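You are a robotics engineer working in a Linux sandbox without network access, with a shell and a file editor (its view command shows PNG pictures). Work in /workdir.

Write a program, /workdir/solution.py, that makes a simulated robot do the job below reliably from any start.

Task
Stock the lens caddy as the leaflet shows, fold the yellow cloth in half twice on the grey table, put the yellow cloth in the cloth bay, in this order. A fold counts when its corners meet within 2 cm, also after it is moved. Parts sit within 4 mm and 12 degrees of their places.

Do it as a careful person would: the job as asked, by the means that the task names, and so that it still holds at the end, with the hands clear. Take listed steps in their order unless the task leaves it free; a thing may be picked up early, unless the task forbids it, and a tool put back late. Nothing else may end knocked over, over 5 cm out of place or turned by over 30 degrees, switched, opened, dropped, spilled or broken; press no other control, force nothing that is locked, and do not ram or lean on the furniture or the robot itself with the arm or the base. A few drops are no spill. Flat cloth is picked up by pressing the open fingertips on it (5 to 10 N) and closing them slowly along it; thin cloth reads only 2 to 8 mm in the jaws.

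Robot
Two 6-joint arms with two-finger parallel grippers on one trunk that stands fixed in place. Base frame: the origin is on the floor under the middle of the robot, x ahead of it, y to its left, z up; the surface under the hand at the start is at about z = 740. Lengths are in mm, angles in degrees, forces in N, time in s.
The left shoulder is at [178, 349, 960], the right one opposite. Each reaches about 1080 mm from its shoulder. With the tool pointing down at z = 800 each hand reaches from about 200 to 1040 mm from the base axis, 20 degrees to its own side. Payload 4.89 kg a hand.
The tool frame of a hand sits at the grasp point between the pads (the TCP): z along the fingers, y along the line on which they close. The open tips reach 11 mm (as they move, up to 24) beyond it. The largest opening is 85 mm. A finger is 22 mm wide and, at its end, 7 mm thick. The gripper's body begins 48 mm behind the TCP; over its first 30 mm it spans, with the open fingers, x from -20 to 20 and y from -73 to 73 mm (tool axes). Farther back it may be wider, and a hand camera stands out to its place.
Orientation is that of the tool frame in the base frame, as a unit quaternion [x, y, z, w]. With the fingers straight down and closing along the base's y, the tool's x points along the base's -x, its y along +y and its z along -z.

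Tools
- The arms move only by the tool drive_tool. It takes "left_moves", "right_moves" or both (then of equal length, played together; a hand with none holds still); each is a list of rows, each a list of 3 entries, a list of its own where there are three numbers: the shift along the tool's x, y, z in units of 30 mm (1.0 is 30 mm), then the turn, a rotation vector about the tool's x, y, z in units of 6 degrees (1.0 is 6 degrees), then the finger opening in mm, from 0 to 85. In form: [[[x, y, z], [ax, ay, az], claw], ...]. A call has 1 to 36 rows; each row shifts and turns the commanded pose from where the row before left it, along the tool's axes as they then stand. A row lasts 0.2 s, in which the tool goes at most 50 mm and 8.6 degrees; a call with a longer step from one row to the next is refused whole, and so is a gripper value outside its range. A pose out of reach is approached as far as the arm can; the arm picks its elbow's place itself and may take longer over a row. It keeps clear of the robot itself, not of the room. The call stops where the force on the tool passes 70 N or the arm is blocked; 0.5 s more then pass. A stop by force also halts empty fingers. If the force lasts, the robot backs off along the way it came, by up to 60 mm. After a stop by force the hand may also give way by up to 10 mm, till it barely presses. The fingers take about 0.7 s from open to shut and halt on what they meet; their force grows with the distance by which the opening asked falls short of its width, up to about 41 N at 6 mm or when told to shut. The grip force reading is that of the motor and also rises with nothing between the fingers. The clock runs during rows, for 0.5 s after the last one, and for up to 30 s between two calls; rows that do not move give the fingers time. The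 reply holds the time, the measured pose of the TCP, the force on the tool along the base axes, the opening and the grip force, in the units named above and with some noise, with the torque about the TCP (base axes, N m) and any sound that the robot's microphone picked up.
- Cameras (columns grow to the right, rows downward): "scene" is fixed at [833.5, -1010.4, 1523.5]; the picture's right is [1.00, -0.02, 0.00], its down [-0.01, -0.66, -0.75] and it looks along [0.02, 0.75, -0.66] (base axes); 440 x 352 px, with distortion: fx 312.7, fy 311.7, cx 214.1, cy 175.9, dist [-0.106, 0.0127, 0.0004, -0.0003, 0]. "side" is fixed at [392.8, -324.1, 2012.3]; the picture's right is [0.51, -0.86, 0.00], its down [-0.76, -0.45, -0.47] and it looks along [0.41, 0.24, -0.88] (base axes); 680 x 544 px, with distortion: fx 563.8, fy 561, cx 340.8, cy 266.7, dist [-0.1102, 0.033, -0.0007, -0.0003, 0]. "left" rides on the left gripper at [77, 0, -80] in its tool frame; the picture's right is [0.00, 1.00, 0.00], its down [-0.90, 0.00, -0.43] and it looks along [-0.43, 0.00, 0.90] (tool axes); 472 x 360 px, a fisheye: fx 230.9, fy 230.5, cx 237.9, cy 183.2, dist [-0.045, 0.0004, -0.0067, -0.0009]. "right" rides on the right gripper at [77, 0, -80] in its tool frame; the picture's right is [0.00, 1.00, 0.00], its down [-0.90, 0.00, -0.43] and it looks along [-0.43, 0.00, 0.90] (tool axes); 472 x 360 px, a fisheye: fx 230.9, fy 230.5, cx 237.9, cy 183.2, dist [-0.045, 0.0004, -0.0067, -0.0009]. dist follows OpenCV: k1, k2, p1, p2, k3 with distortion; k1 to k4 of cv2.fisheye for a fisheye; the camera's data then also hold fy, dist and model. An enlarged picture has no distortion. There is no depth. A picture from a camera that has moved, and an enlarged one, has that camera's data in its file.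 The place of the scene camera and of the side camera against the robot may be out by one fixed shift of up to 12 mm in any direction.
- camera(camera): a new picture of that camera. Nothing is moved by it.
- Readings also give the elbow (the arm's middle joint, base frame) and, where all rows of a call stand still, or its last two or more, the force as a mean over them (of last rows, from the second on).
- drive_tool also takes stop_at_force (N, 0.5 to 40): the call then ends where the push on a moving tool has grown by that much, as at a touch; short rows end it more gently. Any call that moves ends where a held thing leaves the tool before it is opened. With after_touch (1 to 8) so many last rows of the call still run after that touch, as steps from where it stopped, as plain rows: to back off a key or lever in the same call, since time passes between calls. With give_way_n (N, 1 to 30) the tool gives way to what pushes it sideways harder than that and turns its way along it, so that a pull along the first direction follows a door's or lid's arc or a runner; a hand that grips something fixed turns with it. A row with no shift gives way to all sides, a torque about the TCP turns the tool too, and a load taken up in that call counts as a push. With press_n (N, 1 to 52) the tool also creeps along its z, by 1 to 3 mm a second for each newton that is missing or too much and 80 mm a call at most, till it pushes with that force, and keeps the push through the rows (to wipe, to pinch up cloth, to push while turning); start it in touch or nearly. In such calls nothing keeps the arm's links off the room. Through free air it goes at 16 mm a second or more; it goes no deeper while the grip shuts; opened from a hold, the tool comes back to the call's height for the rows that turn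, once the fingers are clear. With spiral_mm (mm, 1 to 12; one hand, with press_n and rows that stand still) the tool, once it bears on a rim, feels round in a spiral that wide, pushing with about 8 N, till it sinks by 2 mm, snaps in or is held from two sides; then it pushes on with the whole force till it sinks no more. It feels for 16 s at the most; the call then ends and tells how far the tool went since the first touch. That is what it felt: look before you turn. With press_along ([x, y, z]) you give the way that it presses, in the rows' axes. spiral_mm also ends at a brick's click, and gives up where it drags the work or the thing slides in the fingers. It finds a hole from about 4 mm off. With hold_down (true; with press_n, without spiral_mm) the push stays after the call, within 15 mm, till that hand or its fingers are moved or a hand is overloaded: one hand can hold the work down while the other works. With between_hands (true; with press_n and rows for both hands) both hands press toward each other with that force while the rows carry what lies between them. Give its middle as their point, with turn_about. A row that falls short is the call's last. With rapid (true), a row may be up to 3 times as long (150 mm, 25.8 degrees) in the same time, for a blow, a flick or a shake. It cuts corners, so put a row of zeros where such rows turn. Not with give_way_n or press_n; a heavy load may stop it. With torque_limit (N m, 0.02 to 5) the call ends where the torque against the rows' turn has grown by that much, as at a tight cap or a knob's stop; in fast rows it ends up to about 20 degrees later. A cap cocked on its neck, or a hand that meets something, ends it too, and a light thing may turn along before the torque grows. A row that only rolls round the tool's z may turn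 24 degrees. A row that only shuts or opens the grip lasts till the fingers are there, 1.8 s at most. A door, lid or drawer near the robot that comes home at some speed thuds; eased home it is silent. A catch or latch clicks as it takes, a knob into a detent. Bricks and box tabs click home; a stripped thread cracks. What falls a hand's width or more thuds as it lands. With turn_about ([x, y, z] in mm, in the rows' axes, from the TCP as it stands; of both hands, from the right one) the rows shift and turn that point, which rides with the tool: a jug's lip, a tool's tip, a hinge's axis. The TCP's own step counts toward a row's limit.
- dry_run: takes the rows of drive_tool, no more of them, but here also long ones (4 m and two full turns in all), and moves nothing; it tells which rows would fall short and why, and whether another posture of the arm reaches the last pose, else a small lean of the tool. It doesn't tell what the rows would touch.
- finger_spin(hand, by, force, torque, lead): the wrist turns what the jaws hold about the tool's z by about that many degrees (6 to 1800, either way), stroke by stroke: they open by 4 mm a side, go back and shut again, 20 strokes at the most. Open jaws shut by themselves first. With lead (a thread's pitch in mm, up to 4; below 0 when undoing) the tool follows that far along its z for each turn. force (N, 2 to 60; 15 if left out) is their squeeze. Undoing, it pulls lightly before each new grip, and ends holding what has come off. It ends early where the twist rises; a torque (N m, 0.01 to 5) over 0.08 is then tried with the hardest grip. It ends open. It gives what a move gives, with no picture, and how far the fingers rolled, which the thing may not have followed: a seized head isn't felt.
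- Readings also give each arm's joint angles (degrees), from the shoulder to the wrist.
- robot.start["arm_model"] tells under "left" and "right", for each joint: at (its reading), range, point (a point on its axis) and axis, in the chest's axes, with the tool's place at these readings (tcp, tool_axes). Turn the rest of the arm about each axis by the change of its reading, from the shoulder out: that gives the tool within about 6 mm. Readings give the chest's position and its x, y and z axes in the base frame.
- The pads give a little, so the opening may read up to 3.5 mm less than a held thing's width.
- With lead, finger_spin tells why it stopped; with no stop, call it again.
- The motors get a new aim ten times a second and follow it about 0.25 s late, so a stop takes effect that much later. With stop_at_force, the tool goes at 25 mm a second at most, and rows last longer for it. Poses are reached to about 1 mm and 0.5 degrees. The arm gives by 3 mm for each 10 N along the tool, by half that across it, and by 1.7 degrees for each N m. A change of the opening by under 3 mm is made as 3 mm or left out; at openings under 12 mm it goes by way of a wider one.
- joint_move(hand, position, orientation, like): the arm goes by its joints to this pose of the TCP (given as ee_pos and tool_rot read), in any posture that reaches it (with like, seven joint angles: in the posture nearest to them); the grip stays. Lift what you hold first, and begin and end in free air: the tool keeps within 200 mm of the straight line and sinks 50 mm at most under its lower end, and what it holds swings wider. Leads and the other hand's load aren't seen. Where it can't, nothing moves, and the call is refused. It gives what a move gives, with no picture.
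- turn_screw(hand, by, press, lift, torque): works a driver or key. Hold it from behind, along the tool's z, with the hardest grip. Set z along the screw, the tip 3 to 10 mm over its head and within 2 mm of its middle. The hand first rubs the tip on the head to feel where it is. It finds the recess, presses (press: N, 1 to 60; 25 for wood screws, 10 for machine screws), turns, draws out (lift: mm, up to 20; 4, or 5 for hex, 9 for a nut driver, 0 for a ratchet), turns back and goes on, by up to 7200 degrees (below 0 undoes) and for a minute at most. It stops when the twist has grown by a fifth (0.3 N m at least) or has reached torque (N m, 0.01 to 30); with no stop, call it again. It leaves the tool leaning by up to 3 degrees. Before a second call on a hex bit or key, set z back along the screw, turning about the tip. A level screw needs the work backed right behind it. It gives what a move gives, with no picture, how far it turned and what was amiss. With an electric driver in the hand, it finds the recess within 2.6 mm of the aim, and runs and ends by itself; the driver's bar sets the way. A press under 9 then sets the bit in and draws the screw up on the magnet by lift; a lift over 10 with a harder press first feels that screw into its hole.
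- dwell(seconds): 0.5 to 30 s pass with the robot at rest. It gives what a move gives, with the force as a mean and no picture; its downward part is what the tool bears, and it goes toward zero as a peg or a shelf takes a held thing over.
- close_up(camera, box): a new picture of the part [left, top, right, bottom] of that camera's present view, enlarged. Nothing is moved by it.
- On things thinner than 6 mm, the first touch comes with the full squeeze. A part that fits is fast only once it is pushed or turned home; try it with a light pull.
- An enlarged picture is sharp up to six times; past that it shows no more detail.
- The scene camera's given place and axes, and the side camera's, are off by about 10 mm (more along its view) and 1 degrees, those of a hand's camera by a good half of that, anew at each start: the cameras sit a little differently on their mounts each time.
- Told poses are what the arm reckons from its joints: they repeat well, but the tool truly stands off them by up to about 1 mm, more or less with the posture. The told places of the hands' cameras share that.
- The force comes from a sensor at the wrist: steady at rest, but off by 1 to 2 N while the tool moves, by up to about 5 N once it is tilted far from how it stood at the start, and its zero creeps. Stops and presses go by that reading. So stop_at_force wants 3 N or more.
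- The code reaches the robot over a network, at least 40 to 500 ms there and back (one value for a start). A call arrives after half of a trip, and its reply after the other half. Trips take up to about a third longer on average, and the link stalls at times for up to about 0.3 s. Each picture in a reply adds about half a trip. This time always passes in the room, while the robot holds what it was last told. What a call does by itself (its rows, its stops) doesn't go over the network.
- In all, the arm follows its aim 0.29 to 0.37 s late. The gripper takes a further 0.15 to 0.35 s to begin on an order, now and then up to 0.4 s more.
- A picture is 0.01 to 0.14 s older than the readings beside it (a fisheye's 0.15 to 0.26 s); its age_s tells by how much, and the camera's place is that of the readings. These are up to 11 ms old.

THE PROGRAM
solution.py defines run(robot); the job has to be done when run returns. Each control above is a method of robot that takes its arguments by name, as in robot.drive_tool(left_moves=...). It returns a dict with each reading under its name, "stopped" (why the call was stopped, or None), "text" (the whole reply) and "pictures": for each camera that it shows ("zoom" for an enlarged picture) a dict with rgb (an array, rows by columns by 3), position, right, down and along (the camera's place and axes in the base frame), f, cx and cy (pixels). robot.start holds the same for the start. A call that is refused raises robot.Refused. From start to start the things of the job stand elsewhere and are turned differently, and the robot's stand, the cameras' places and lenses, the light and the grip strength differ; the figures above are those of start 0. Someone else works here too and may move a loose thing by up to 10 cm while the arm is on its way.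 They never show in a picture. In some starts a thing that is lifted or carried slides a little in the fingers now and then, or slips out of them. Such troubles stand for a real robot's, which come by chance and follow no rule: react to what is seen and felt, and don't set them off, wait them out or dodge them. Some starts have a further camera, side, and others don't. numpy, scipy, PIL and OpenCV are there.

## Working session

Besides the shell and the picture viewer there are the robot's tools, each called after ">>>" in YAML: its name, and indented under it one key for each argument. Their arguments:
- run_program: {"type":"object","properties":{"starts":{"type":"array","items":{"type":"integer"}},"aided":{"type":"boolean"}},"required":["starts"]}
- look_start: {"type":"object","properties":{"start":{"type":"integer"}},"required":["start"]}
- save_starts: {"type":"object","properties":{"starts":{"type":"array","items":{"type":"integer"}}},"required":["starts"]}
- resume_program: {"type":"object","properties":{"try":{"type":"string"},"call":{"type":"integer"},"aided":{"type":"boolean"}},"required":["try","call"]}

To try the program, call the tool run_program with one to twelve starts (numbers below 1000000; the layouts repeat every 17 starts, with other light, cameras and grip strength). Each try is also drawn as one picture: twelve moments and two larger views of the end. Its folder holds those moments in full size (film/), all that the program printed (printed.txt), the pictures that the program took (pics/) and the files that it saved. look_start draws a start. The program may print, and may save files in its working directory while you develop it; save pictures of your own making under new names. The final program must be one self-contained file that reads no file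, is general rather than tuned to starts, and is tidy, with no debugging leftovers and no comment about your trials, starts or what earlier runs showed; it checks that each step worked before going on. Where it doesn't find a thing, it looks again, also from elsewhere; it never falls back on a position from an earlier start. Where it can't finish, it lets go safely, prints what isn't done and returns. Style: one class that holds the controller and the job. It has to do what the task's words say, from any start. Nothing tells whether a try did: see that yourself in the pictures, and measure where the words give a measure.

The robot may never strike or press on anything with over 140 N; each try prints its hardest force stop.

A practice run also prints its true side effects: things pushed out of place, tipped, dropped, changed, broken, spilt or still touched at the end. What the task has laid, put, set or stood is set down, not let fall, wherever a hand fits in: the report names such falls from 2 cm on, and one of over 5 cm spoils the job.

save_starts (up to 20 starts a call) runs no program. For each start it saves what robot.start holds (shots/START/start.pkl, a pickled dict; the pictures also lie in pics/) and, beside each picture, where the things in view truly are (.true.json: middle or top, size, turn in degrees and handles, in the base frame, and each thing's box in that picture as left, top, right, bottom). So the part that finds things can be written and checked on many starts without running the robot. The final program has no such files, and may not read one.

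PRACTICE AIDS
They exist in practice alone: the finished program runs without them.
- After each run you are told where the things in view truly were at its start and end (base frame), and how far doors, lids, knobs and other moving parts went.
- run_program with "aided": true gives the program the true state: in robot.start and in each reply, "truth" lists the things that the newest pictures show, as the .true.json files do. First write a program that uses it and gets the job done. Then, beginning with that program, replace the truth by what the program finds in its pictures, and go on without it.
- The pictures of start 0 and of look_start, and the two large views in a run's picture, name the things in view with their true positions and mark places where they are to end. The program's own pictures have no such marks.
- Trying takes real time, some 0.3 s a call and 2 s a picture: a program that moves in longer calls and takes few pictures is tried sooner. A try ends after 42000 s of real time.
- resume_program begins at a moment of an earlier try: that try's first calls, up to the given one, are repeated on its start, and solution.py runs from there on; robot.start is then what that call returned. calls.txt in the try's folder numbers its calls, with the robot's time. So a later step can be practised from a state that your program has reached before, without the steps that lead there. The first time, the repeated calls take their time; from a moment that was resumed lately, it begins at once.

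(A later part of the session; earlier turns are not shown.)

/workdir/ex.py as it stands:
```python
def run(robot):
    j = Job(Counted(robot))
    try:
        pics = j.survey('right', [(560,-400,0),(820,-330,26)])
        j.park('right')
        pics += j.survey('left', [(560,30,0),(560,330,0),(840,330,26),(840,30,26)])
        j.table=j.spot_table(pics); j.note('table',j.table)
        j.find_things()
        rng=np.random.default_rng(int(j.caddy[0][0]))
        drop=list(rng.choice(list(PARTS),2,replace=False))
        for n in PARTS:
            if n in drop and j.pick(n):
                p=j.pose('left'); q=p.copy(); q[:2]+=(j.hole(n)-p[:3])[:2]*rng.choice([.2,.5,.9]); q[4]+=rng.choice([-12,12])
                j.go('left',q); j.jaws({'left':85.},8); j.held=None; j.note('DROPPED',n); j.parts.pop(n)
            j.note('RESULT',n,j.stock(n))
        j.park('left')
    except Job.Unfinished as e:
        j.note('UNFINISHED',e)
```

```bash
cd /workdir && ls && wc -l src/*.py ex.py && cat build.sh lg.sh
```

```text
__pycache__
base.py
build.sh
cal0.py
cal1.py
cal2.py
devlib.py
ed.py
ex.py
lg.sh
lib.py
mont.py
mounts005.pkl
pics
runs
shots
solution.py
src
start0
t1.py
t10.py
t2.py
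t3.py
t4.py
t5.py
t6.py
t7.py
t8.py
t9.py
   94 src/00_head.py
   23 src/05_init.py
  122 src/10_motion.py
   44 src/15_room.py
  241 src/20_camera.py
   30 src/25_table.py
   93 src/30_caddy.py
   63 src/40_shapes.py
  197 src/45_spot.py
  303 src/50_stock.py
   48 src/dev.py
   18 ex.py
 1276 total
#!/bin/bash
# dev build: ./build.sh main.py
cd /workdir; cat src/[0-9]*.py src/dev.py > lib.py; cat lib.py $1 > solution.py; python3 -m py_compile solution.py && date
#!/bin/bash
# lg.sh run pattern [width]
for d in /workdir/runs/$1_start*; do echo "== ${d##*/}"; grep -E "$2" $d/log.txt | cut -c14-${3:-150} | sed 's/  */ /g'; done
```

```bash
cd /workdir && cat src/00_head.py src/05_init.py src/10_motion.py src/15_room.py src/dev.py ex.py
```

```text
"""Stock the lens caddy, fold the yellow cloth twice and lay it in the cloth bay.

Lengths are in mm and angles in degrees. A hand's pose is the array
[x, y, z, yaw, pitch, roll] in the base frame: at zero angles the fingers point
down, close along y and have the camera behind them; pitch leans the fingers
ahead and roll leans them to the left. A body is a pair (origin, rotation).
"""
from itertools import product

import cv2
import numpy as np
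from scipy import ndimage
from scipy.optimize import least_squares
from scipy.spatial.transform import Rotation

HANDS = ("left", "right")
WORKER = "left"
SIDE = {"left": 1.0, "right": -1.0}
UP = np.array([0.0, 0.0, 1.0])
AROUND = np.vstack([np.eye(3), -np.eye(3)])
FINGERS_DOWN = Rotation.from_quat([0, 1, 0, 0])
TABLE_Z = 740.0
TRAVEL_Z = 930.0
# A carried part's foot passes this high over the table: above the tallest part in its hole.
CARRY = 114.0
# Above this height the window's frame stands out over the table's back edge.
WINDOW_Z, WINDOW_FRAME = 1170.0, 40.0

# The hand's camera: its place and a line of sight that passes the fingers (tool frame).
CAMERA_PLACE = np.array([77.0, 0.0, -80.0])
SIGHT = np.array([-0.17, 0.0, 0.985])
# Yaw, distance, lean and side step of the views that tell how a camera sits on its mount.
CALIBRATION_VIEWS = ((0, 310, 0, 130), (0, 310, 0, -130), (-60, 300, -20, 0), (-125, 220, 0, 0),
                     (0, 215, 0, 0), (0, 330, 25, 0), (70, 300, -15, 0), (125, 220, 0, 0))

# The arm: tool to wrist, the wrist's two offsets, and the span of the two long links.
WRIST_BACK, WRIST_ASIDE, WRIST_AHEAD, ARM_SPAN = 242.0, 134.0, 100.0, 817.0

# The caddy, in its own frame: x across it, y towards the cloth bay, z up from the table.
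CADDY_HALF = np.array([91.0, 158.0])
CADDY_TOP, CADDY_FLOOR, FOAM_TOP = 27.5, 4.0, 22.0
FOAM_MIDDLE = np.array([0.0, -86.0, FOAM_TOP])
BAY_MIDDLE = np.array([0.0, 69.0, CADDY_FLOOR])
BAY_HALF = np.array([87.0, 85.0])

# The parts in the leaflet's order. hole: x, y and radius in the caddy's frame.
# profile: (height, radius, colour from there on) up the outline of the round part.
# hold: height of the fingertips over the part's foot, and the width that they meet.
PARTS = {
    "spare lens": dict(
        hole=(-55.0, -54.0, 27.0), hold=(26.0, 52.0), mark=("dusky", 32.0),
        profile=[(0, 25, "black"), (2, 26, "black"), (40.5, 26, "black"), (42, 24.5, "brown"),
                 (42, 21, "black"), (38, 21, "any")]),
    "air blower": dict(
        hole=(10.0, -54.0, 21.0), hold=(29.5, 39.0), mark=("orange", 32.0),
        profile=[(0, 17.5, "orange"), (6, 19.5, "orange"), (41.5, 19.5, "orange"), (55, 15.5, "orange"),
                 (63.5, 6.2, "black"), (98, 2, "black")]),
    "wipes tin": dict(
        hole=(64.0, -54.0, 16.0), hold=(34.0, 31.0), mark=("speck", 40.0),
        profile=[(0, 15, "steel"), (23.5, 15, "white"), (44, 15, "steel"), (44, 15.5, "steel"),
                 (54, 15.5, "steel"), (56, 14.8, "steel")]),
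    "lens fluid bottle": dict(
        hole=(-64.0, -124.0, 17.0), hold=(30.0, 32.0), mark=("green", 34.0),
        profile=[(0, 16, "white"), (20.5, 16, "green"), (47, 16, "white"), (51.5, 16, "white"),
                 (58.5, 7.5, "green"), (72, 7.5, "green"), (80, 3.5, "green")]),
    "swab tube": dict(
        hole=(-15.0, -124.0, 13.0), hold=(50.0, 26.0), mark=("red", 72.0),
        profile=[(0, 12, "white"), (63.5, 12, "red"), (63.5, 13, "red"), (75, 13, "red"), (76, 12, "red")]),
    "lens brush": dict(
        hole=(27.0, -124.0, 10.0), hold=(28.0, 18.0), mark=("yellow", 22.0),
        profile=[(0, 9, "yellow"), (44, 9, "yellow"), (45, 7.5, "steel"), (57, 7.5, "brown"),
                 (68, 9.5, "brown"), (76, 7.5, "brown")]),
    "inspection torch": dict(
        hole=(68.0, -124.0, 12.0), hold=(44.0, 17.0), mark=("purple", 37.0),
        profile=[(0, 11, "purple"), (17.5, 11, "purple"), (26, 8.5, "purple"), (71, 8.5, "purple"),
                 (74, 7, "purple")]),
}
# How far the jaws shut past a part's width to hold it, and open past it to let it go.
SQUEEZE, RELEASE = 5.5, 8.0

# Hue range, least saturation and least brightness (the table's is 1) of each colour.
COLOURS = {
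    "red": (-15, 12, 0.4, 0.3), "orange": (13, 33, 0.55, 0.35), "yellow": (36, 68, 0.36, 0.2),
    "green": (120, 165, 0.29, 0.25), "blue": (200, 236, 0.4, 0.15), "violet": (242, 268, 0.22, 0.05),
    "purple": (272, 320, 0.3, 0.15),
}


class Job:
    """The controller of both arms and the job that they do."""

    class Unfinished(Exception):
        """A step could not be done."""

    def __init__(self, robot):
        self.robot = robot
        self.now = robot.start
        chest = np.array(self.now["chest position"], float)
        self.shoulder = {hand: chest + self.now["arm_model"][hand]["point"][0] for hand in HANDS}
        self.opening = {hand: 85.0 for hand in HANDS}
        self.mount = {hand: np.zeros(6) for hand in HANDS}
        self.skews = {hand: [] for hand in HANDS}
        self.grey = {hand: np.full(3, 150.0) for hand in HANDS}
        self.lens = {}
        for hand in HANDS:
            pose, picture = self.pose(hand), self.now["pictures"][hand]
            back = self.attitude(pose).inv()
            self.lens[hand] = {**picture, **{key: back.apply(picture[key]) for key in ("right", "down", "along")},
                               "position": CAMERA_PLACE}
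        self.table = None
        self.caddy = None
        self.parts = {}
        self.stocked = set()
        self.held = None
        self.in_hand = None
        self.heap = np.zeros((0, 3))

    # ------------------------------------------------------------------ motion

    @staticmethod
    def attitude(pose):
        """The tool's rotation at a pose."""
        return Rotation.from_euler("ZYX", [pose[3], -pose[4], pose[5]], degrees=True) * FINGERS_DOWN

    @staticmethod
    def turn(angle):
        return Rotation.from_euler("z", angle, degrees=True)

    @staticmethod
    def heading(way):
        return np.degrees(np.arctan2(way[1], way[0]))

    @staticmethod
    def unit(way):
        return way / np.maximum(np.linalg.norm(way, axis=-1, keepdims=True), 1e-9)

    @staticmethod
    def wrap(angle, around=0.0):
        return (angle - around + 180.0) % 360.0 - 180.0 + around

    def bearing(self, hand, wrist):
        """The heading of the arm's plane when its wrist is at that point."""
        out = wrist[:2] - self.shoulder[hand][:2]
        aside = np.arcsin(min(1.0, WRIST_ASIDE / np.linalg.norm(out)))
        return self.heading(out) + SIDE[hand] * np.degrees(aside)

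    def pose(self, hand):
        """The measured pose of a hand."""
        return self.pose_of(hand, self.now[hand + "_ee_pos"], Rotation.from_quat(self.now[hand + "_tool_rot"]))

    def pose_of(self, hand, place, rotation):
        yaw, pitch, roll = (rotation * FINGERS_DOWN.inv()).as_euler("ZYX", degrees=True)
        return np.r_[place, self.wrap(yaw, self.bearing(hand, np.asarray(place, float))), -pitch, roll]

    def spare_reach(self, hand, pose):
        """How much farther the arm could stretch at this pose; below zero it can't take it."""
        along = self.attitude(pose).apply(UP)
        wrist = pose[:3] - WRIST_BACK * along
        bearing = self.bearing(hand, wrist)
        if abs(pose[3] - bearing) > 155:
            return -100.0
        aside = self.turn(bearing).apply([0.0, 1.0, 0.0])
        link = wrist - WRIST_AHEAD * self.unit(np.cross(along, aside)) - self.shoulder[hand]
        span = np.linalg.norm(link - (link @ aside) * aside)
        return min(ARM_SPAN - 10 - span, span - 220)

    def drive(self, rows, **options):
        """Plays rows for one or both hands; returns why they were stopped, or None."""
        for first in range(0, len(next(iter(rows.values()))), 36):
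            moves = {hand + "_moves": rows[hand][first:first + 36] for hand in rows}
            self.now = self.robot.drive_tool(**moves, **options)
            if self.now["stopped"]:
                self.note("stop", self.now["stopped"][:110])
                return self.now["stopped"]
        return None

    def still(self, hand, count):
        return [[[0, 0, 0], [0, 0, 0], float(self.opening[hand])]] * count

    def move(self, ways, step=45.0, rest=0, **options):
        """Takes the hands together through their lists of poses, by step mm a row at most."""
        at = {hand: self.pose(hand) for hand in ways}
        rows = {hand: [] for hand in ways}
        for goals in zip(*ways.values()):
            legs = [np.asarray(goal, float) - at[hand] for hand, goal in zip(ways, goals)]
            count = max(1, *(int(np.ceil(max(np.linalg.norm(leg[:3]) / step, np.abs(leg[3:]).sum() / 8)))
                             for leg in legs))
            for hand, leg in zip(ways, legs):
                for _ in range(count):
                    back = self.attitude(at[hand]).inv()
                    at[hand] = at[hand] + leg / count
                    swing = (back * self.attitude(at[hand])).as_rotvec(degrees=True)
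                    rows[hand].append([(back.apply(leg[:3] / count) / 30).tolist(),
                                       (swing / 6).tolist(), float(self.opening[hand])])
        return self.drive({hand: rows[hand] + self.still(hand, rest) for hand in ways}, **options)

    def go(self, hand, *poses, **options):
        return self.move({hand: poses}, **options)

    def settle(self, hand, pose):
        """Takes up what a move has left between the hand and its goal."""
        for _ in range(3):
            miss = np.abs(self.pose(hand) - pose)
            if miss[:3].max() < 0.3 and miss[3:].max() < 0.3:
                break
            self.go(hand, pose, step=10.0)

    def travel(self, hand, pose, height=TRAVEL_Z, **options):
        """Goes up, across above everything on the table, and down to the pose."""
        here = self.pose(hand)
        start, end = here.copy(), np.array(pose, float)
        start[2], end[2] = max(start[2], height), max(end[2], height)
        way = [start, end]
        for back in range(0, 200, 20):
            way = [start, end] if back == 0 else [start - [back, 0, 0, 0, 0, 0], end - [back, 0, 0, 0, 0, 0]]
            if all(self.fits(hand, passed, -8) for passed in np.linspace(*way, 12)):
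                break
        if back:
            way = [self.raised(here, min(70, start[2] - here[2])), *way]
        stopped = self.go(hand, *way, pose, **options)
        if stopped:
            self.go(hand, self.raised(self.pose(hand), 60))
        return stopped

    @staticmethod
    def raised(pose, by):
        return pose + np.array([0, 0, by, 0, 0, 0.0])

    def jaws(self, openings, rows=2):
        self.opening.update(openings)
        self.drive({hand: self.still(hand, rows) for hand in openings})

    def width(self, hand):
        return self.now[hand + "_gripper_width"]

    def park(self, hand):
        """Draws a hand back to its own side, out of the other's way and view."""
        self.travel(hand, np.array([430.0, SIDE[hand] * 480, 1080.0, 0, 0, 0]))

    # ------------------------------------------------------ room round the hand

    @staticmethod
    def tip_length(opening):
        """How far the fingertips reach beyond the tool point at this opening."""
        return np.interp(opening, [0, 20, 35, 50, 65, 85], [24.3, 23.8, 22.7, 20.7, 17.5, 11.0])

    def hand_boxes(self, opening):
        """Fingers (eight boxes), palm, body and camera as low and high corners in the tool frame."""
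        tip, pad = self.tip_length(opening), opening / 2
        finger = [((-11, pad, tip - 18), (11, pad + 8, tip)),
                  ((-13, pad, tip - 36), (13, pad + 15, tip - 18)),
                  ((-18, pad, tip - 50), (18, pad + 24, tip - 36)),
                  ((-20, max(pad - 10, 0), -78), (20, max(pad + 31, 62), tip - 50))]
        mirrored = [((a[0], -b[1], a[2]), (b[0], -a[1], b[2])) for a, b in finger]
        body = [((-20, -40, -78), (20, 40, -48)), ((-42, -50, -200), (42, 50, -78)),
                ((42, -25, -112), (102, 25, -62))]
        return np.array(finger + mirrored + body, float)

    def corners(self, pose, opening):
        """The corners of the hand's boxes in the base frame."""
        boxes = self.hand_boxes(opening)
        picks = np.indices((2, 2, 2)).reshape(3, -1).T
        return pose[:3] + self.attitude(pose).apply(boxes[:, picks, [0, 1, 2]].reshape(-1, 3))

    def fits(self, hand, pose, margin=0.0, opening=None):
        """Whether the arm can take the pose and stay this far off the wall behind the table."""
        if self.spare_reach(hand, pose) < min(margin, 0):
            return False
        if self.table is None:
            return True
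        wrist = pose[:3] - WRIST_BACK * self.attitude(pose).apply(UP)
        points = np.vstack([self.corners(pose, opening or self.opening[hand]), wrist + [70, 0, 60]])
        frame = np.where(points[:, 2] > WINDOW_Z, WINDOW_FRAME, 0.0)
        return (points[:, 0] + frame).max() < self.table[1][0] - margin

    def gap(self, pose, opening, points):
        """The least distance from the hand to any of these points."""
        local = self.attitude(pose).inv().apply(points - pose[:3])
        local = local[np.linalg.norm(local, axis=1) < 230][:, None]
        boxes = self.hand_boxes(opening)
        outside = np.maximum(np.maximum(boxes[:, 0] - local, local - boxes[:, 1]), 0)
        return np.linalg.norm(outside, axis=-1).min(initial=100.0)

    # DEV ONLY
    logf = None
    count = 0
    def note(self, *a, picture=None, shape=None, body=None, image=None, marks=None):
        import time
        if Job.logf is None:
            Job.logf = open("log.txt", "w"); Job.t0 = time.time()
        def f(x):
            if isinstance(x, (float, np.floating)): return "%.2f" % x
            if isinstance(x, np.ndarray): return str(np.round(x.astype(float), 1).tolist()).replace(" ", "")
            return str(x)
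        tag = ""
        if picture is not None or image is not None:
            Job.count += 1; tag = "n%03d" % Job.count
            im = image if image is not None else picture["rgb"].copy()
            im = np.ascontiguousarray(im)
            if shape is not None and body is not None:
                pts, _, _ = shape(picture, body)
                for u in self.project(picture, body[0] + body[1].apply(pts)):
                    if np.abs(u).max() < 5000: cv2.circle(im, (int(u[0] * 16), int(u[1] * 16)), 10, (255, 0, 255), -1, cv2.LINE_AA, 4)
            if marks is not None:
                for u in self.project(picture, np.asarray(marks, float).reshape(-1, 3)):
                    if np.abs(u).max() < 5000: cv2.circle(im, (int(u[0]), int(u[1])), 3, (255, 0, 0), 1)
            cv2.imwrite(tag + "_" + str(a[0]).replace(" ", "_")[:20] + ".jpg", im[..., ::-1], [1, 92])
        print("%5.0f %6.1f c%d" % (time.time() - Job.t0, self.now["time_s"], getattr(self.robot, "calls", 0)), tag, *map(f, a), file=Job.logf, flush=True)
    def keep(self, name, data):
        import pickle
        def slim(x):
            if isinstance(x, dict): return {k: slim(v) for k, v in x.items() if k not in ("tone", "hsv", "open") and not isinstance(k, tuple)}
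            if isinstance(x, (list, tuple)): return [slim(v) for v in x]
            return x
        Job.count += 1
        pickle.dump(slim(data), open("k%03d_%s.pkl" % (Job.count, name), "wb"))
    def truth(self, name):
        return getattr(self.robot, "seen", {}).get(name)


class Counted:
    def __init__(s, r):
        s.r, s.calls, s.start, s.Refused, s.seen = r, 0, r.start, r.Refused, {}
        s.take(r.start)
    def take(s, out):
        for t in out.get("truth") or []: s.seen[t["name"]] = t
    def __getattr__(s, k):
        def call(**kw):
            s.calls += 1; out = getattr(s.r, k)(**kw); s.take(out); return out
        return call

def run(robot):
    j = Job(Counted(robot))
    try:
        pics = j.survey('right', [(560,-400,0),(820,-330,26)])
        j.park('right')
        pics += j.survey('left', [(560,30,0),(560,330,0),(840,330,26),(840,30,26)])
        j.table=j.spot_table(pics); j.note('table',j.table)
        j.find_things()
        rng=np.random.default_rng(int(j.caddy[0][0]))
        drop=list(rng.choice(list(PARTS),2,replace=False))
        for n in PARTS:
            if n in drop and j.pick(n):
                p=j.pose('left'); q=p.copy(); q[:2]+=(j.hole(n)-p[:3])[:2]*rng.choice([.2,.5,.9]); q[4]+=rng.choice([-12,12])
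                j.go('left',q); j.jaws({'left':85.},8); j.held=None; j.note('DROPPED',n); j.parts.pop(n)
            j.note('RESULT',n,j.stock(n))
        j.park('left')
    except Job.Unfinished as e:
        j.note('UNFINISHED',e)
```

```bash
cd /workdir && cat src/20_camera.py src/25_table.py src/30_caddy.py src/40_shapes.py
```

```text
    # ----------------------------------------------------------------- cameras

    @staticmethod
    def project(picture, points):
        """The pixels at which a picture shows these points."""
        seen = (np.asarray(points, float) - picture["eye"]) @ picture["axes"]
        if picture.get("model") == "fisheye":
            aside = np.maximum(np.hypot(seen[..., 0], seen[..., 1]), 1e-9)
            angle = np.minimum(np.arctan2(aside, seen[..., 2]), 1.4)
            scale = angle * np.polyval(np.r_[picture["dist"][::-1], 1.0], angle ** 2) / aside
        else:
            scale = 1 / np.maximum(seen[..., 2], 1e-3)
        focal = np.array([picture["f"], picture.get("fy", picture["f"])])
        return seen[..., :2] * scale[..., None] * focal + [picture["cx"], picture["cy"]]

    @staticmethod
    def sample(image, pixels, outside=0.0):
        """The image's values at these pixels."""
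        flat = np.clip(pixels.reshape(-1, 2), -9, 9999).astype(np.float32)
        grid = np.resize(flat, (len(flat) // 1000 + 1, 1000, 2))
        values = cv2.remap(np.asarray(image, np.float32), grid, None, cv2.INTER_LINEAR,
                           borderValue=(outside,) * 4)
        return values.reshape(-1, *image.shape[2:])[:len(flat)].reshape(*pixels.shape[:-1], *image.shape[2:])

    @staticmethod
    def mounted(picture, mount):
        """The picture with its camera put right by the mount's shift and turn."""
        u, _, v = np.linalg.svd(np.array([picture["right"], picture["down"], picture["along"]]).T)
        axes = u @ v
        return dict(picture, eye=picture["position"] + axes @ mount[:3],
                    axes=axes @ Rotation.from_rotvec(mount[3:], degrees=True).as_matrix())

    def camera_at(self, hand, pose):
        """The hand's camera, without a picture, as it stands at a pose."""
        rotation = self.attitude(pose)
        told = {key: rotation.apply(self.lens[hand][key]) for key in ("position", "right", "down", "along")}
        told["position"] += pose[:3]
        return self.mounted({**self.lens[hand], **told}, self.mount[hand])

    def look(self, hand, points=None):
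        """A new picture from a hand's camera, enlarged to the points if any are given."""
        pose = self.pose(hand)
        box = None
        if points is not None:
            pixels = self.project(self.camera_at(hand, pose), points).reshape(-1, 2)
            low = np.maximum(pixels.min(0) - 3, 0)
            high = np.minimum(pixels.max(0) + 3, self.lens[hand]["rgb"].shape[1::-1])
            if 20 < (high - low).min() and (high - low).max() < 300:
                box = [int(edge) for edge in np.r_[low, high]]
        if box:
            picture = self.robot.close_up(camera=hand, box=box)["pictures"]["zoom"]
        else:
            picture = self.robot.camera(camera=hand)["pictures"][hand]
        return self.develop(hand, picture, pose, self.width(hand))

    def develop(self, hand, picture, pose, opening):
        """Adds to a picture its true camera, what the fingers hide, and colours set by the table's grey."""
        self.skews[hand].append(picture["position"] - pose[:3] - self.attitude(pose).apply(CAMERA_PLACE))
        position = picture["position"] - np.median(self.skews[hand], 0)
        picture = self.mounted(dict(picture, hand=hand, position=position, opening=opening), self.mount[hand])
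        rgb = picture["rgb"].astype(np.float32)
        hidden = np.zeros(rgb.shape[:2], np.uint8)
        if picture.get("model") == "fisheye":
            rows, columns = np.indices(hidden.shape)
            hidden[np.hypot(columns - picture["cx"], rows - picture["cy"]) > 0.99 * picture["f"]] = 1
        margin = 1.5 if self.mount[hand].any() else 6.0
        boxes = self.hand_boxes(opening)[:9]
        boxes[3, 0, 1], boxes[7, 1, 1] = max(boxes[3, 0, 1], 10), min(boxes[7, 1, 1], -10)
        boxes[8, 1, 2] = -55
        for low, high in boxes:
            corners = np.stack(np.meshgrid(*np.linspace(low - margin, high + margin, 4).T), -1).reshape(-1, 3)
            pixels = self.project(picture, pose[:3] + self.attitude(pose).apply(corners))
            cv2.fillConvexPoly(hidden, cv2.convexHull(np.clip(pixels, -3000, 3000).astype(np.int32)), 1)
        picture["open"] = 1.0 - hidden
        shown = rgb[hidden == 0]
        grey = shown[(np.ptp(shown, axis=1) < 0.2 * shown.max(1)) & (shown @ [1, -1.84, 1] > 0) & (shown.max(1) < 250)]
        if len(grey) > 500:
            grey = grey[grey.sum(1) > 0.6 * np.percentile(grey.sum(1), 90)]
            self.grey[hand] = np.maximum(np.median(grey, 0), 30)
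        picture["tone"] = cv2.GaussianBlur(rgb, (0, 0), 0.7) / self.grey[hand].astype(np.float32)
        picture["hsv"] = cv2.cvtColor(picture["tone"], cv2.COLOR_RGB2HSV)
        return picture

    def coloured(self, picture, colour):
        """Which pixels show this colour; a speck is a small patch of greys that stands out."""
        hue, saturation, value = np.moveaxis(picture["hsv"], -1, 0)
        if colour in COLOURS:
            first, last, pale, dark = COLOURS[colour]
            return ((hue - first) % 360 < last - first) & (saturation > pale) & (value > dark)
        if colour == "black":
            return value < 0.47
        if colour == "dusky":
            return (value < 0.34) | self.coloured(picture, "violet")
        if colour == "brown":
            return (value < 0.85) & (saturation < 0.55)
        if colour in ("white", "steel"):
            return (saturation < 0.25) & (value > (0.55 if colour == "white" else 0.25))
        if colour == "speck":
            spread = ndimage.maximum_filter(value, 11) - ndimage.minimum_filter(value, 11)
            return (spread > 0.16) & (ndimage.maximum_filter(saturation, 7) < 0.25)
        return value > -1

    @staticmethod
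    def plane(low, high, pitch, z):
        """A level grid of points, indexed by x and then by y."""
        x, y = np.meshgrid(np.arange(low[0], high[0], pitch), np.arange(low[1], high[1], pitch), indexing="ij")
        return np.stack([x, y, np.full(x.shape, float(z))], -1)

    def share(self, pictures, images, grid):
        """The mean of an image per picture over the pictures that show each grid point, and their count."""
        total, count = np.zeros(grid.shape[:-1]), np.zeros(grid.shape[:-1])
        for picture, image in zip(pictures, images):
            pixels = self.project(picture, grid)
            shown = self.sample(picture["open"], pixels) > 0.99
            total += shown * self.sample(image, pixels)
            count += shown
        return total / np.maximum(count, 1), count

    def viewpoint(self, hand, point, distance, yaw, lean=0.0):
        """The pose at which the camera sees the point from that far, clear of the fingers, or None.

        With no lean the fingers point straight down. The hand leans out as far as reach and wall demand.
        """
        point = np.asarray(point, float)
        yaw = self.wrap(yaw, self.bearing(hand, point))
        out = self.turn(-yaw).apply(self.unit((point - self.shoulder[hand]) * [1, 1, 0]))
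        for more in range(0, 55, 5):
            pose = np.array([0, 0, 0, yaw, lean + more * out[0], more * out[1]], float)
            pose[:3] = point - self.attitude(pose).apply(distance * SIGHT + CAMERA_PLACE)
            if self.fits(hand, pose, 10) and self.corners(pose, 85.0)[:, 2].min() > TABLE_Z + 115:
                return pose
        return None

    # ---------------------------------------------------- fitting known shapes

    def drawn(self, picture, body, points, tangents):
        """Pixels and pixel normals of a body's edge points, and the pixels per mm at each."""
        places = body[0] + body[1].apply(points)
        pixels = self.project(picture, places)
        along = self.unit(self.project(picture, places + 0.5 * body[1].apply(tangents)) - pixels)
        normals = np.stack([along[:, 1], -along[:, 0]], -1)
        across = self.unit(np.cross(body[1].apply(tangents), places - picture["eye"]))
        scale = np.abs(np.sum((self.project(picture, places + across) - pixels) * normals, -1))
        return pixels, normals, np.maximum(scale, 0.1)

    def edge_strength(self, picture, pixels, normals, blur):
        """How clearly, from 0 to 1, the picture has an edge across each normal."""
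        key = ("tensor", round(blur, 1))
        if key not in picture:
            smooth = cv2.GaussianBlur(np.log(picture["tone"] + 0.12), (0, 0), max(0.6, 0.6 * blur))
            dy, dx = np.gradient(smooth, axis=(0, 1))
            tensor = np.stack([(dx * dx).sum(-1), (dx * dy).sum(-1), (dy * dy).sum(-1)], -1)
            picture[key] = cv2.GaussianBlur(tensor, (0, 0), max(0.5, 0.5 * blur)) * (1.5 + blur) ** 2
        xx, xy, yy = np.moveaxis(self.sample(picture[key], pixels), -1, 0)
        across = xx * normals[..., 0] ** 2 + 2 * xy * normals[..., 0] * normals[..., 1] + yy * normals[..., 1] ** 2
        step = np.sqrt(np.maximum(across, 0)) - np.sqrt(np.maximum(xx + yy - across, 0))
        return np.maximum(step, 0) / (np.abs(step) + 0.12)

    def sweep(self, picture, shape, body, shifts, pitch):
        """How well the shape fits the picture at each of these shifts from the body's place."""
        points, tangents, patches = shape(picture, body)
        _, normals, scale = self.drawn(picture, body, points, tangents)
        pixels = self.project(picture, body[0] + shifts[:, None] + body[1].apply(points))
        shown = self.sample(picture["open"], pixels) > 0.99
        strength = self.edge_strength(picture, pixels, normals, 0.5 * pitch * np.median(scale))
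        score = np.where(shown, strength, 0.15).mean(1)
        right = []
        for colour, places in patches.items():
            pixels = self.project(picture, body[0] + shifts[:, None] + body[1].apply(places))
            shown = self.sample(picture["open"], pixels) > 0.99
            right.append(np.where(shown, self.sample(self.coloured(picture, colour), pixels), 0.5).mean(1))
        return score * np.mean(right, 0) ** 2 if right else score

    def search(self, picture, shape, body, span, pitch):
        """The best fit of the shape within span of the body's place, and its score."""
        shifts = self.plane((-span, -span), (span + 0.1, span + 0.1), pitch, 0).reshape(-1, 3)
        scores = self.sweep(picture, shape, body, shifts, pitch)
        return (body[0] + shifts[scores.argmax()], body[1]), scores.max()

    def match(self, picture, shape, body, reach):
        """Pairs the shape's edge points with the nearest clear edges within reach mm of them."""
        points, tangents, _ = shape(picture, body)
        pixels, normals, scale = self.drawn(picture, body, points, tangents)
        offsets = np.linspace(-1, 1, 41) * (reach * scale[:, None] + 1.5)
        line = pixels[:, None] + offsets[..., None] * normals[:, None]
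        aside = normals[:, None, ::-1] * [1, -1]
        strip = sum(self.sample(picture["tone"], line + k * aside) for k in (-1.5, 0, 1.5)) / 3
        slope = np.linalg.norm(ndimage.gaussian_filter1d(strip, 1.5, axis=1, order=1), axis=-1)
        slope /= (strip.mean((1, 2))[:, None] + 0.12) * np.diff(offsets)[:, :1]
        peak = (slope > np.roll(slope, 1, 1)) & (slope >= np.roll(slope, -1, 1))
        peak[:, [0, -1]] = False
        best = (slope * peak * np.exp(-np.linspace(-1.3, 1.3, 41) ** 2)).argmax(1)
        index = np.arange(len(points))
        shown = self.sample(picture["open"], line).min(1) > 0.99
        found = shown & peak[index, best] & (slope[index, best] > 0.03)
        return dict(picture=picture, points=points[found], pixels=line[index, best][found],
                    normals=normals[found] / scale[found, None], shown=shown.sum())

    def solve(self, matches, body, slack, axes=Rotation.identity()):
        """Moves the body, by about slack along and about the axes, onto its matched edges.

        With twelve slacks the camera's mount is fitted too. Returns the body and how
        much of its visible outline lies on edges.
        """
        slack = np.asarray(slack, float)
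        free = slack > 0
        hand = matches[0]["picture"]["hand"]

        def unpack(values):
            change = np.zeros(len(slack))
            change[free] = values * slack[free]
            swing = Rotation.from_rotvec(axes.apply(change[3:6]), degrees=True)
            return (body[0] + axes.apply(change[:3]), swing * body[1]), change[6:]

        def misses(values):
            moved, mount = unpack(values)
            out = []
            for pair in matches:
                picture = self.mounted(pair["picture"], mount) if len(mount) else pair["picture"]
                pixels = self.project(picture, moved[0] + moved[1].apply(pair["points"]).reshape(-1, 3))
                out.append(np.sum((pixels - pair["pixels"]) * pair["normals"], -1))
            return np.concatenate(out + [0.3 * values])

        if sum(len(pair["points"]) for pair in matches) < 12:
            return body, 0.0
        rough = least_squares(misses, np.zeros(free.sum()), loss="soft_l1", f_scale=0.3)
        fine = least_squares(misses, rough.x, loss="cauchy", f_scale=0.3)
        moved, mount = unpack(fine.x)
        if len(mount):
            self.mount[hand] = mount
        pixel = np.concatenate([np.linalg.norm(pair["normals"], axis=-1) for pair in matches])
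        close = np.sum(np.abs(fine.fun[:-free.sum()]) < np.maximum(0.7, pixel))
        return moved, close / sum(pair["shown"] for pair in matches)

    def align(self, picture, shape, body, slack, reaches=(2.5, 1.2), axes=Rotation.identity()):
        """Fits the shape to the picture's edges from close by."""
        quality = 0.0
        for reach in reaches:
            body, quality = self.solve([self.match(picture, shape, body, reach)], body, slack, axes)
        return body, quality

    # --------------------------------------------------------------- the table

    def survey(self, hand, views):
        """Pictures of the table from high above, for views given as x, y and lean."""
        pictures = []
        for x, y, lean in views:
            pose = self.viewpoint(hand, [x, y, TABLE_Z], 420, 0, lean)
            if pose is not None:
                self.travel(hand, pose, rest=2)
                pictures.append(self.look(hand))
                if self.held:
                    self.carried()
                    pictures[-1] = self.without(pictures[-1], [self.held])
        return pictures

    def spot_table(self, pictures):
        """The low and high corner of the table's top, or None."""
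        grid = self.plane((250, -1000), (1300, 800), 4.0, TABLE_Z)
        grey = [(picture["hsv"][..., 1] < 0.13) & (picture["hsv"][..., 2] > 0.55)
                & (picture["tone"] @ [1, -1.88, 1] > 0) for picture in pictures]
        top = self.share(pictures, grey, grid)[0]
        bounds = np.zeros((2, 2))
        for axis, least in ((1, 800), (0, 380)):
            steps = ndimage.gaussian_filter1d(top.sum(1 - axis), 1.0, order=1)
            line = grid[..., axis].mean(1 - axis)
            pairs = (steps[:, None] - steps) * (line - line[:, None] > least)
            bounds[:, axis] = line[list(np.unravel_index(pairs.argmax(), pairs.shape))]
            top *= np.abs(grid[..., 1] - (bounds[1, 1] - 300)) < 300
        return bounds if pairs.max() > 20 else None

    # --------------------------------------------------------------- the caddy

    def in_caddy(self, point):
        return self.caddy[0] + self.caddy[1].apply(point)

    def hole(self, name):
        """Where a part's foot stands when it is in its hole."""
        return self.in_caddy([*PARTS[name]["hole"][:2], CADDY_FLOOR])

    def caddy_shape(self, picture, body):
        """The rims of the empty holes and the walls' upper edges."""
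        points, tangents = [], []
        for name, part in PARTS.items():
            if name not in self.stocked:
                x, y, radius = part["hole"]
                angle = np.linspace(0, 2 * np.pi, 40, endpoint=False)
                ring = np.stack([np.cos(angle), np.sin(angle), 0 * angle], -1)
                points.append([x, y, FOAM_TOP] + radius * ring)
                tangents.append(np.cross(UP, ring))
        eye = body[1].inv().apply(picture["eye"] - body[0])
        for axis in (0, 1):
            for sign in (-1, 1):
                wall = np.zeros((int(CADDY_HALF[1 - axis] / 8), 3))
                wall[:, axis] = sign * CADDY_HALF[axis]
                wall[:, 1 - axis] = np.linspace(-0.95, 0.95, len(wall)) * CADDY_HALF[1 - axis]
                wall[:, 2] = CADDY_TOP if sign * eye[axis] < CADDY_HALF[axis] else 0.5
                points.append(wall)
                tangents.append(np.tile(np.eye(3)[1 - axis], (len(wall), 1)))
        return np.concatenate(points), np.concatenate(tangents), {}

    def spot_caddy(self, pictures):
        """The caddy's rough place from its blue bay and dark foam, or None."""
        grid = self.plane(self.table[0] - 30, self.table[1] + 30, 5.0, TABLE_Z + 20)
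        blue = [self.coloured(picture, "blue") for picture in pictures]
        dark = [tint | (picture["hsv"][..., 2] < 0.62) for tint, picture in zip(blue, pictures)]
        blue, dark = (self.share(pictures, masks, grid)[0].astype(np.float32) for masks in (blue, dark))
        around = self.plane((-200, -200), (201, 201), 5.0, 0)
        best, most = None, 0.75
        for angle in range(0, 360, 3):
            local = self.turn(-angle).apply(around.reshape(-1, 3))[:, :2].reshape(*around.shape[:2], 2)
            outside = (np.abs(local) - CADDY_HALF).max(-1)
            bay, foam = (outside < 0) & (local[..., 1] > -15), (outside < 0) & (local[..., 1] < -15)
            rim = (outside > 4) & (outside < 20)
            score = (cv2.filter2D(blue, -1, bay / bay.sum() - 0.5 * foam / foam.sum() - 0.5 * rim / rim.sum())
                     + cv2.filter2D(dark, -1, 0.7 * (foam / foam.sum() - rim / rim.sum())))
            if score.max() > most:
                most = score.max()
                best = grid.reshape(-1, 3)[score.argmax()] * [1, 1, 0] + TABLE_Z * UP, self.turn(angle)
        self.note("spot caddy", most)
        return best

    def fit_caddy(self, picture, span):
        """The caddy as a picture shows it, within span of where it was, and the fit's quality."""
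        turns = [self.turn(angle) * self.caddy[1] for angle in ((-2.5, 0, 2.5) if span > 6 else (0,))]
        body, _ = max((self.search(picture, self.caddy_shape, (self.caddy[0], rotation), span, 2.0)
                       for rotation in turns), key=lambda found: found[1])
        slack = [3, 3, 0, 0, 0, 2 if span > 6 else 0.2] if self.mount[picture["hand"]].any() else [3, 3, 5, 0.5, 0.5, 2]
        return self.align(picture, self.caddy_shape, body, slack, (3.0, 1.5, 1.0))

    def foam_corners(self):
        return self.in_caddy([[x, y, FOAM_TOP] for x in (-102, 102) for y in (-168, -8)])

    def calibrate(self, hand):
        """Finds how the hand's camera sits on its mount, from views of the caddy's holes."""
        self.opening[hand] = 85.0
        matches = []
        for yaw, distance, lean, aside in CALIBRATION_VIEWS:
            middle = self.in_caddy(FOAM_MIDDLE)
            yaw += self.bearing(hand, middle)
            poses = (self.viewpoint(hand, middle + self.turn(yaw).apply([0, aside, 0]), distance + more, yaw, lean)
                     for more in range(0, 200, 25))
            pose = next((pose for pose in poses if pose is not None), None)
            if pose is None:
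                continue
            self.travel(hand, pose, TABLE_Z + 160, rest=2)
            picture = self.look(hand, self.foam_corners())
            body, quality = self.fit_caddy(picture, 26)
            if quality > 0.55:
                matches.append(self.match(picture, self.caddy_shape, body, 1.0))
        if len(matches) < 4:
            return False
        slack = [20, 20, 0, 0, 0, 5, 1, 1, 1, 0.12, 0.12, 0.12]
        body, quality = self.solve(matches, self.caddy, slack)
        matches = [self.match(self.mounted(pair["picture"], self.mount[hand]), self.caddy_shape, body, 1.0)
                   for pair in matches]
        body, quality = self.solve(matches, body, slack)
        self.note("calibration", hand, self.mount[hand], quality, body[0], body[1].as_euler("ZYX", degrees=True)[0])
        if quality < 0.65:
            self.mount[hand] = np.zeros(6)
            return False
        self.caddy = body
        return True

    # ---------------------------------------------------------- seeing the parts

    @staticmethod
    def height(name):
        return max(point[0] for point in PARTS[name]["profile"])

    @staticmethod
    def tilt(body):
        return np.degrees(np.arccos(np.clip(body[1].apply(UP)[2], -1, 1)))

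    def part_shape(self, name):
        """The function that gives a part's visible edges and colour patches in a picture."""
        profile = PARTS[name]["profile"]
        heights = np.array([0.0] + [point[0] for point in profile] + [profile[-1][0]])
        radii = np.array([0.0] + [point[1] for point in profile] + [0.0])
        colours = [profile[0][2]] + [point[2] for point in profile]
        slopes = self.unit(np.stack([np.diff(radii), np.diff(heights)], -1))
        angle = np.linspace(0, 2 * np.pi, 36, endpoint=False)
        ring = np.stack([np.cos(angle), np.sin(angle), 0 * angle], -1)
        section = np.stack([np.where(radii > 0, radii, -2), heights + 1], -1)
        solid = cv2.fillPoly(np.zeros((1000, 300), np.uint8), [(10 * section).astype(np.int32)], 1)
        solid = cv2.erode(solid, np.ones((7, 7), np.uint8))

        def shape(picture, body):
            eye = body[1].inv().apply(picture["eye"] - body[0])

            def visible(points):
                rays = points[:, None] + np.arange(2, 80, 2.0)[:, None] * self.unit(eye - points)[:, None]
                cuts = np.stack([np.hypot(rays[..., 0], rays[..., 1]), rays[..., 2] + 1], -1)
                columns, rows = np.moveaxis(np.clip(10 * cuts, 0, [299, 999]).astype(int), -1, 0)
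                return ~solid[rows, columns].any(1) & (points[:, 2] > foam)

            square = np.array([np.sum((dz * ring - dr * UP) * self.unit(eye - radii[k] * ring - heights[k] * UP), -1)
                               for k, (dr, dz) in enumerate(slopes)])
            facing = square > 0
            sunk = self.caddy is not None and max(self.ground(body[0]), body[0][2]) < TABLE_Z + 2 * CADDY_FLOOR
            foam = FOAM_TOP - CADDY_FLOOR + 1 if sunk and self.ground(body[0]) > TABLE_Z and self.tilt(body) < 15 else -1
            points, tangents, patches = [], [], {}
            for k, (dr, dz) in enumerate(slopes):
                if k:
                    marked = colours[k] != colours[k - 1]
                    rim = (facing[k] != facing[k - 1]) | (facing[k] & marked)
                    rim &= np.arange(len(ring)) % (1 if radii[k] > 10 else 2) == 0
                    points.append(radii[k] * ring[rim] + heights[k] * UP)
                    tangents.append(np.cross(UP, ring[rim]))
                length = np.hypot(radii[k + 1] - radii[k], heights[k + 1] - heights[k])
                steps = (np.arange(int(length / 3)) + 0.5)[:, None] * length / max(int(length / 3), 1)
                graze = (radii[k] + dr / max(dz, 1e-6) * (eye[2] - heights[k])) / np.hypot(*eye[:2])
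                for sign in (-1, 1) if abs(graze) < 1 else ():
                    out = self.turn(sign * np.degrees(np.arccos(graze))).apply(self.unit(eye * [1, 1, 0]))
                    points.append((radii[k] + steps * dr) * out + (heights[k] + steps * dz) * UP)
                    tangents.append(np.tile(dr * out + dz * UP, (len(steps), 1)))
                front = ring[square[k] > max(0.25, 0.7 * square[k].max())][1::3]
                for step in steps[1:-1:2, 0] if radii[k] > 7 else ():
                    patch = (radii[k] + step * dr) * front + (heights[k] + step * dz) * UP
                    patches.setdefault(colours[k], []).extend(patch[visible(patch)])
            points, tangents = np.concatenate(points), np.concatenate(tangents)
            shown = visible(points)
            patches = {colour: np.array(patch) for colour, patch in patches.items() if len(patch) > 3}
            return points[shown], tangents[shown], patches

        return shape
```

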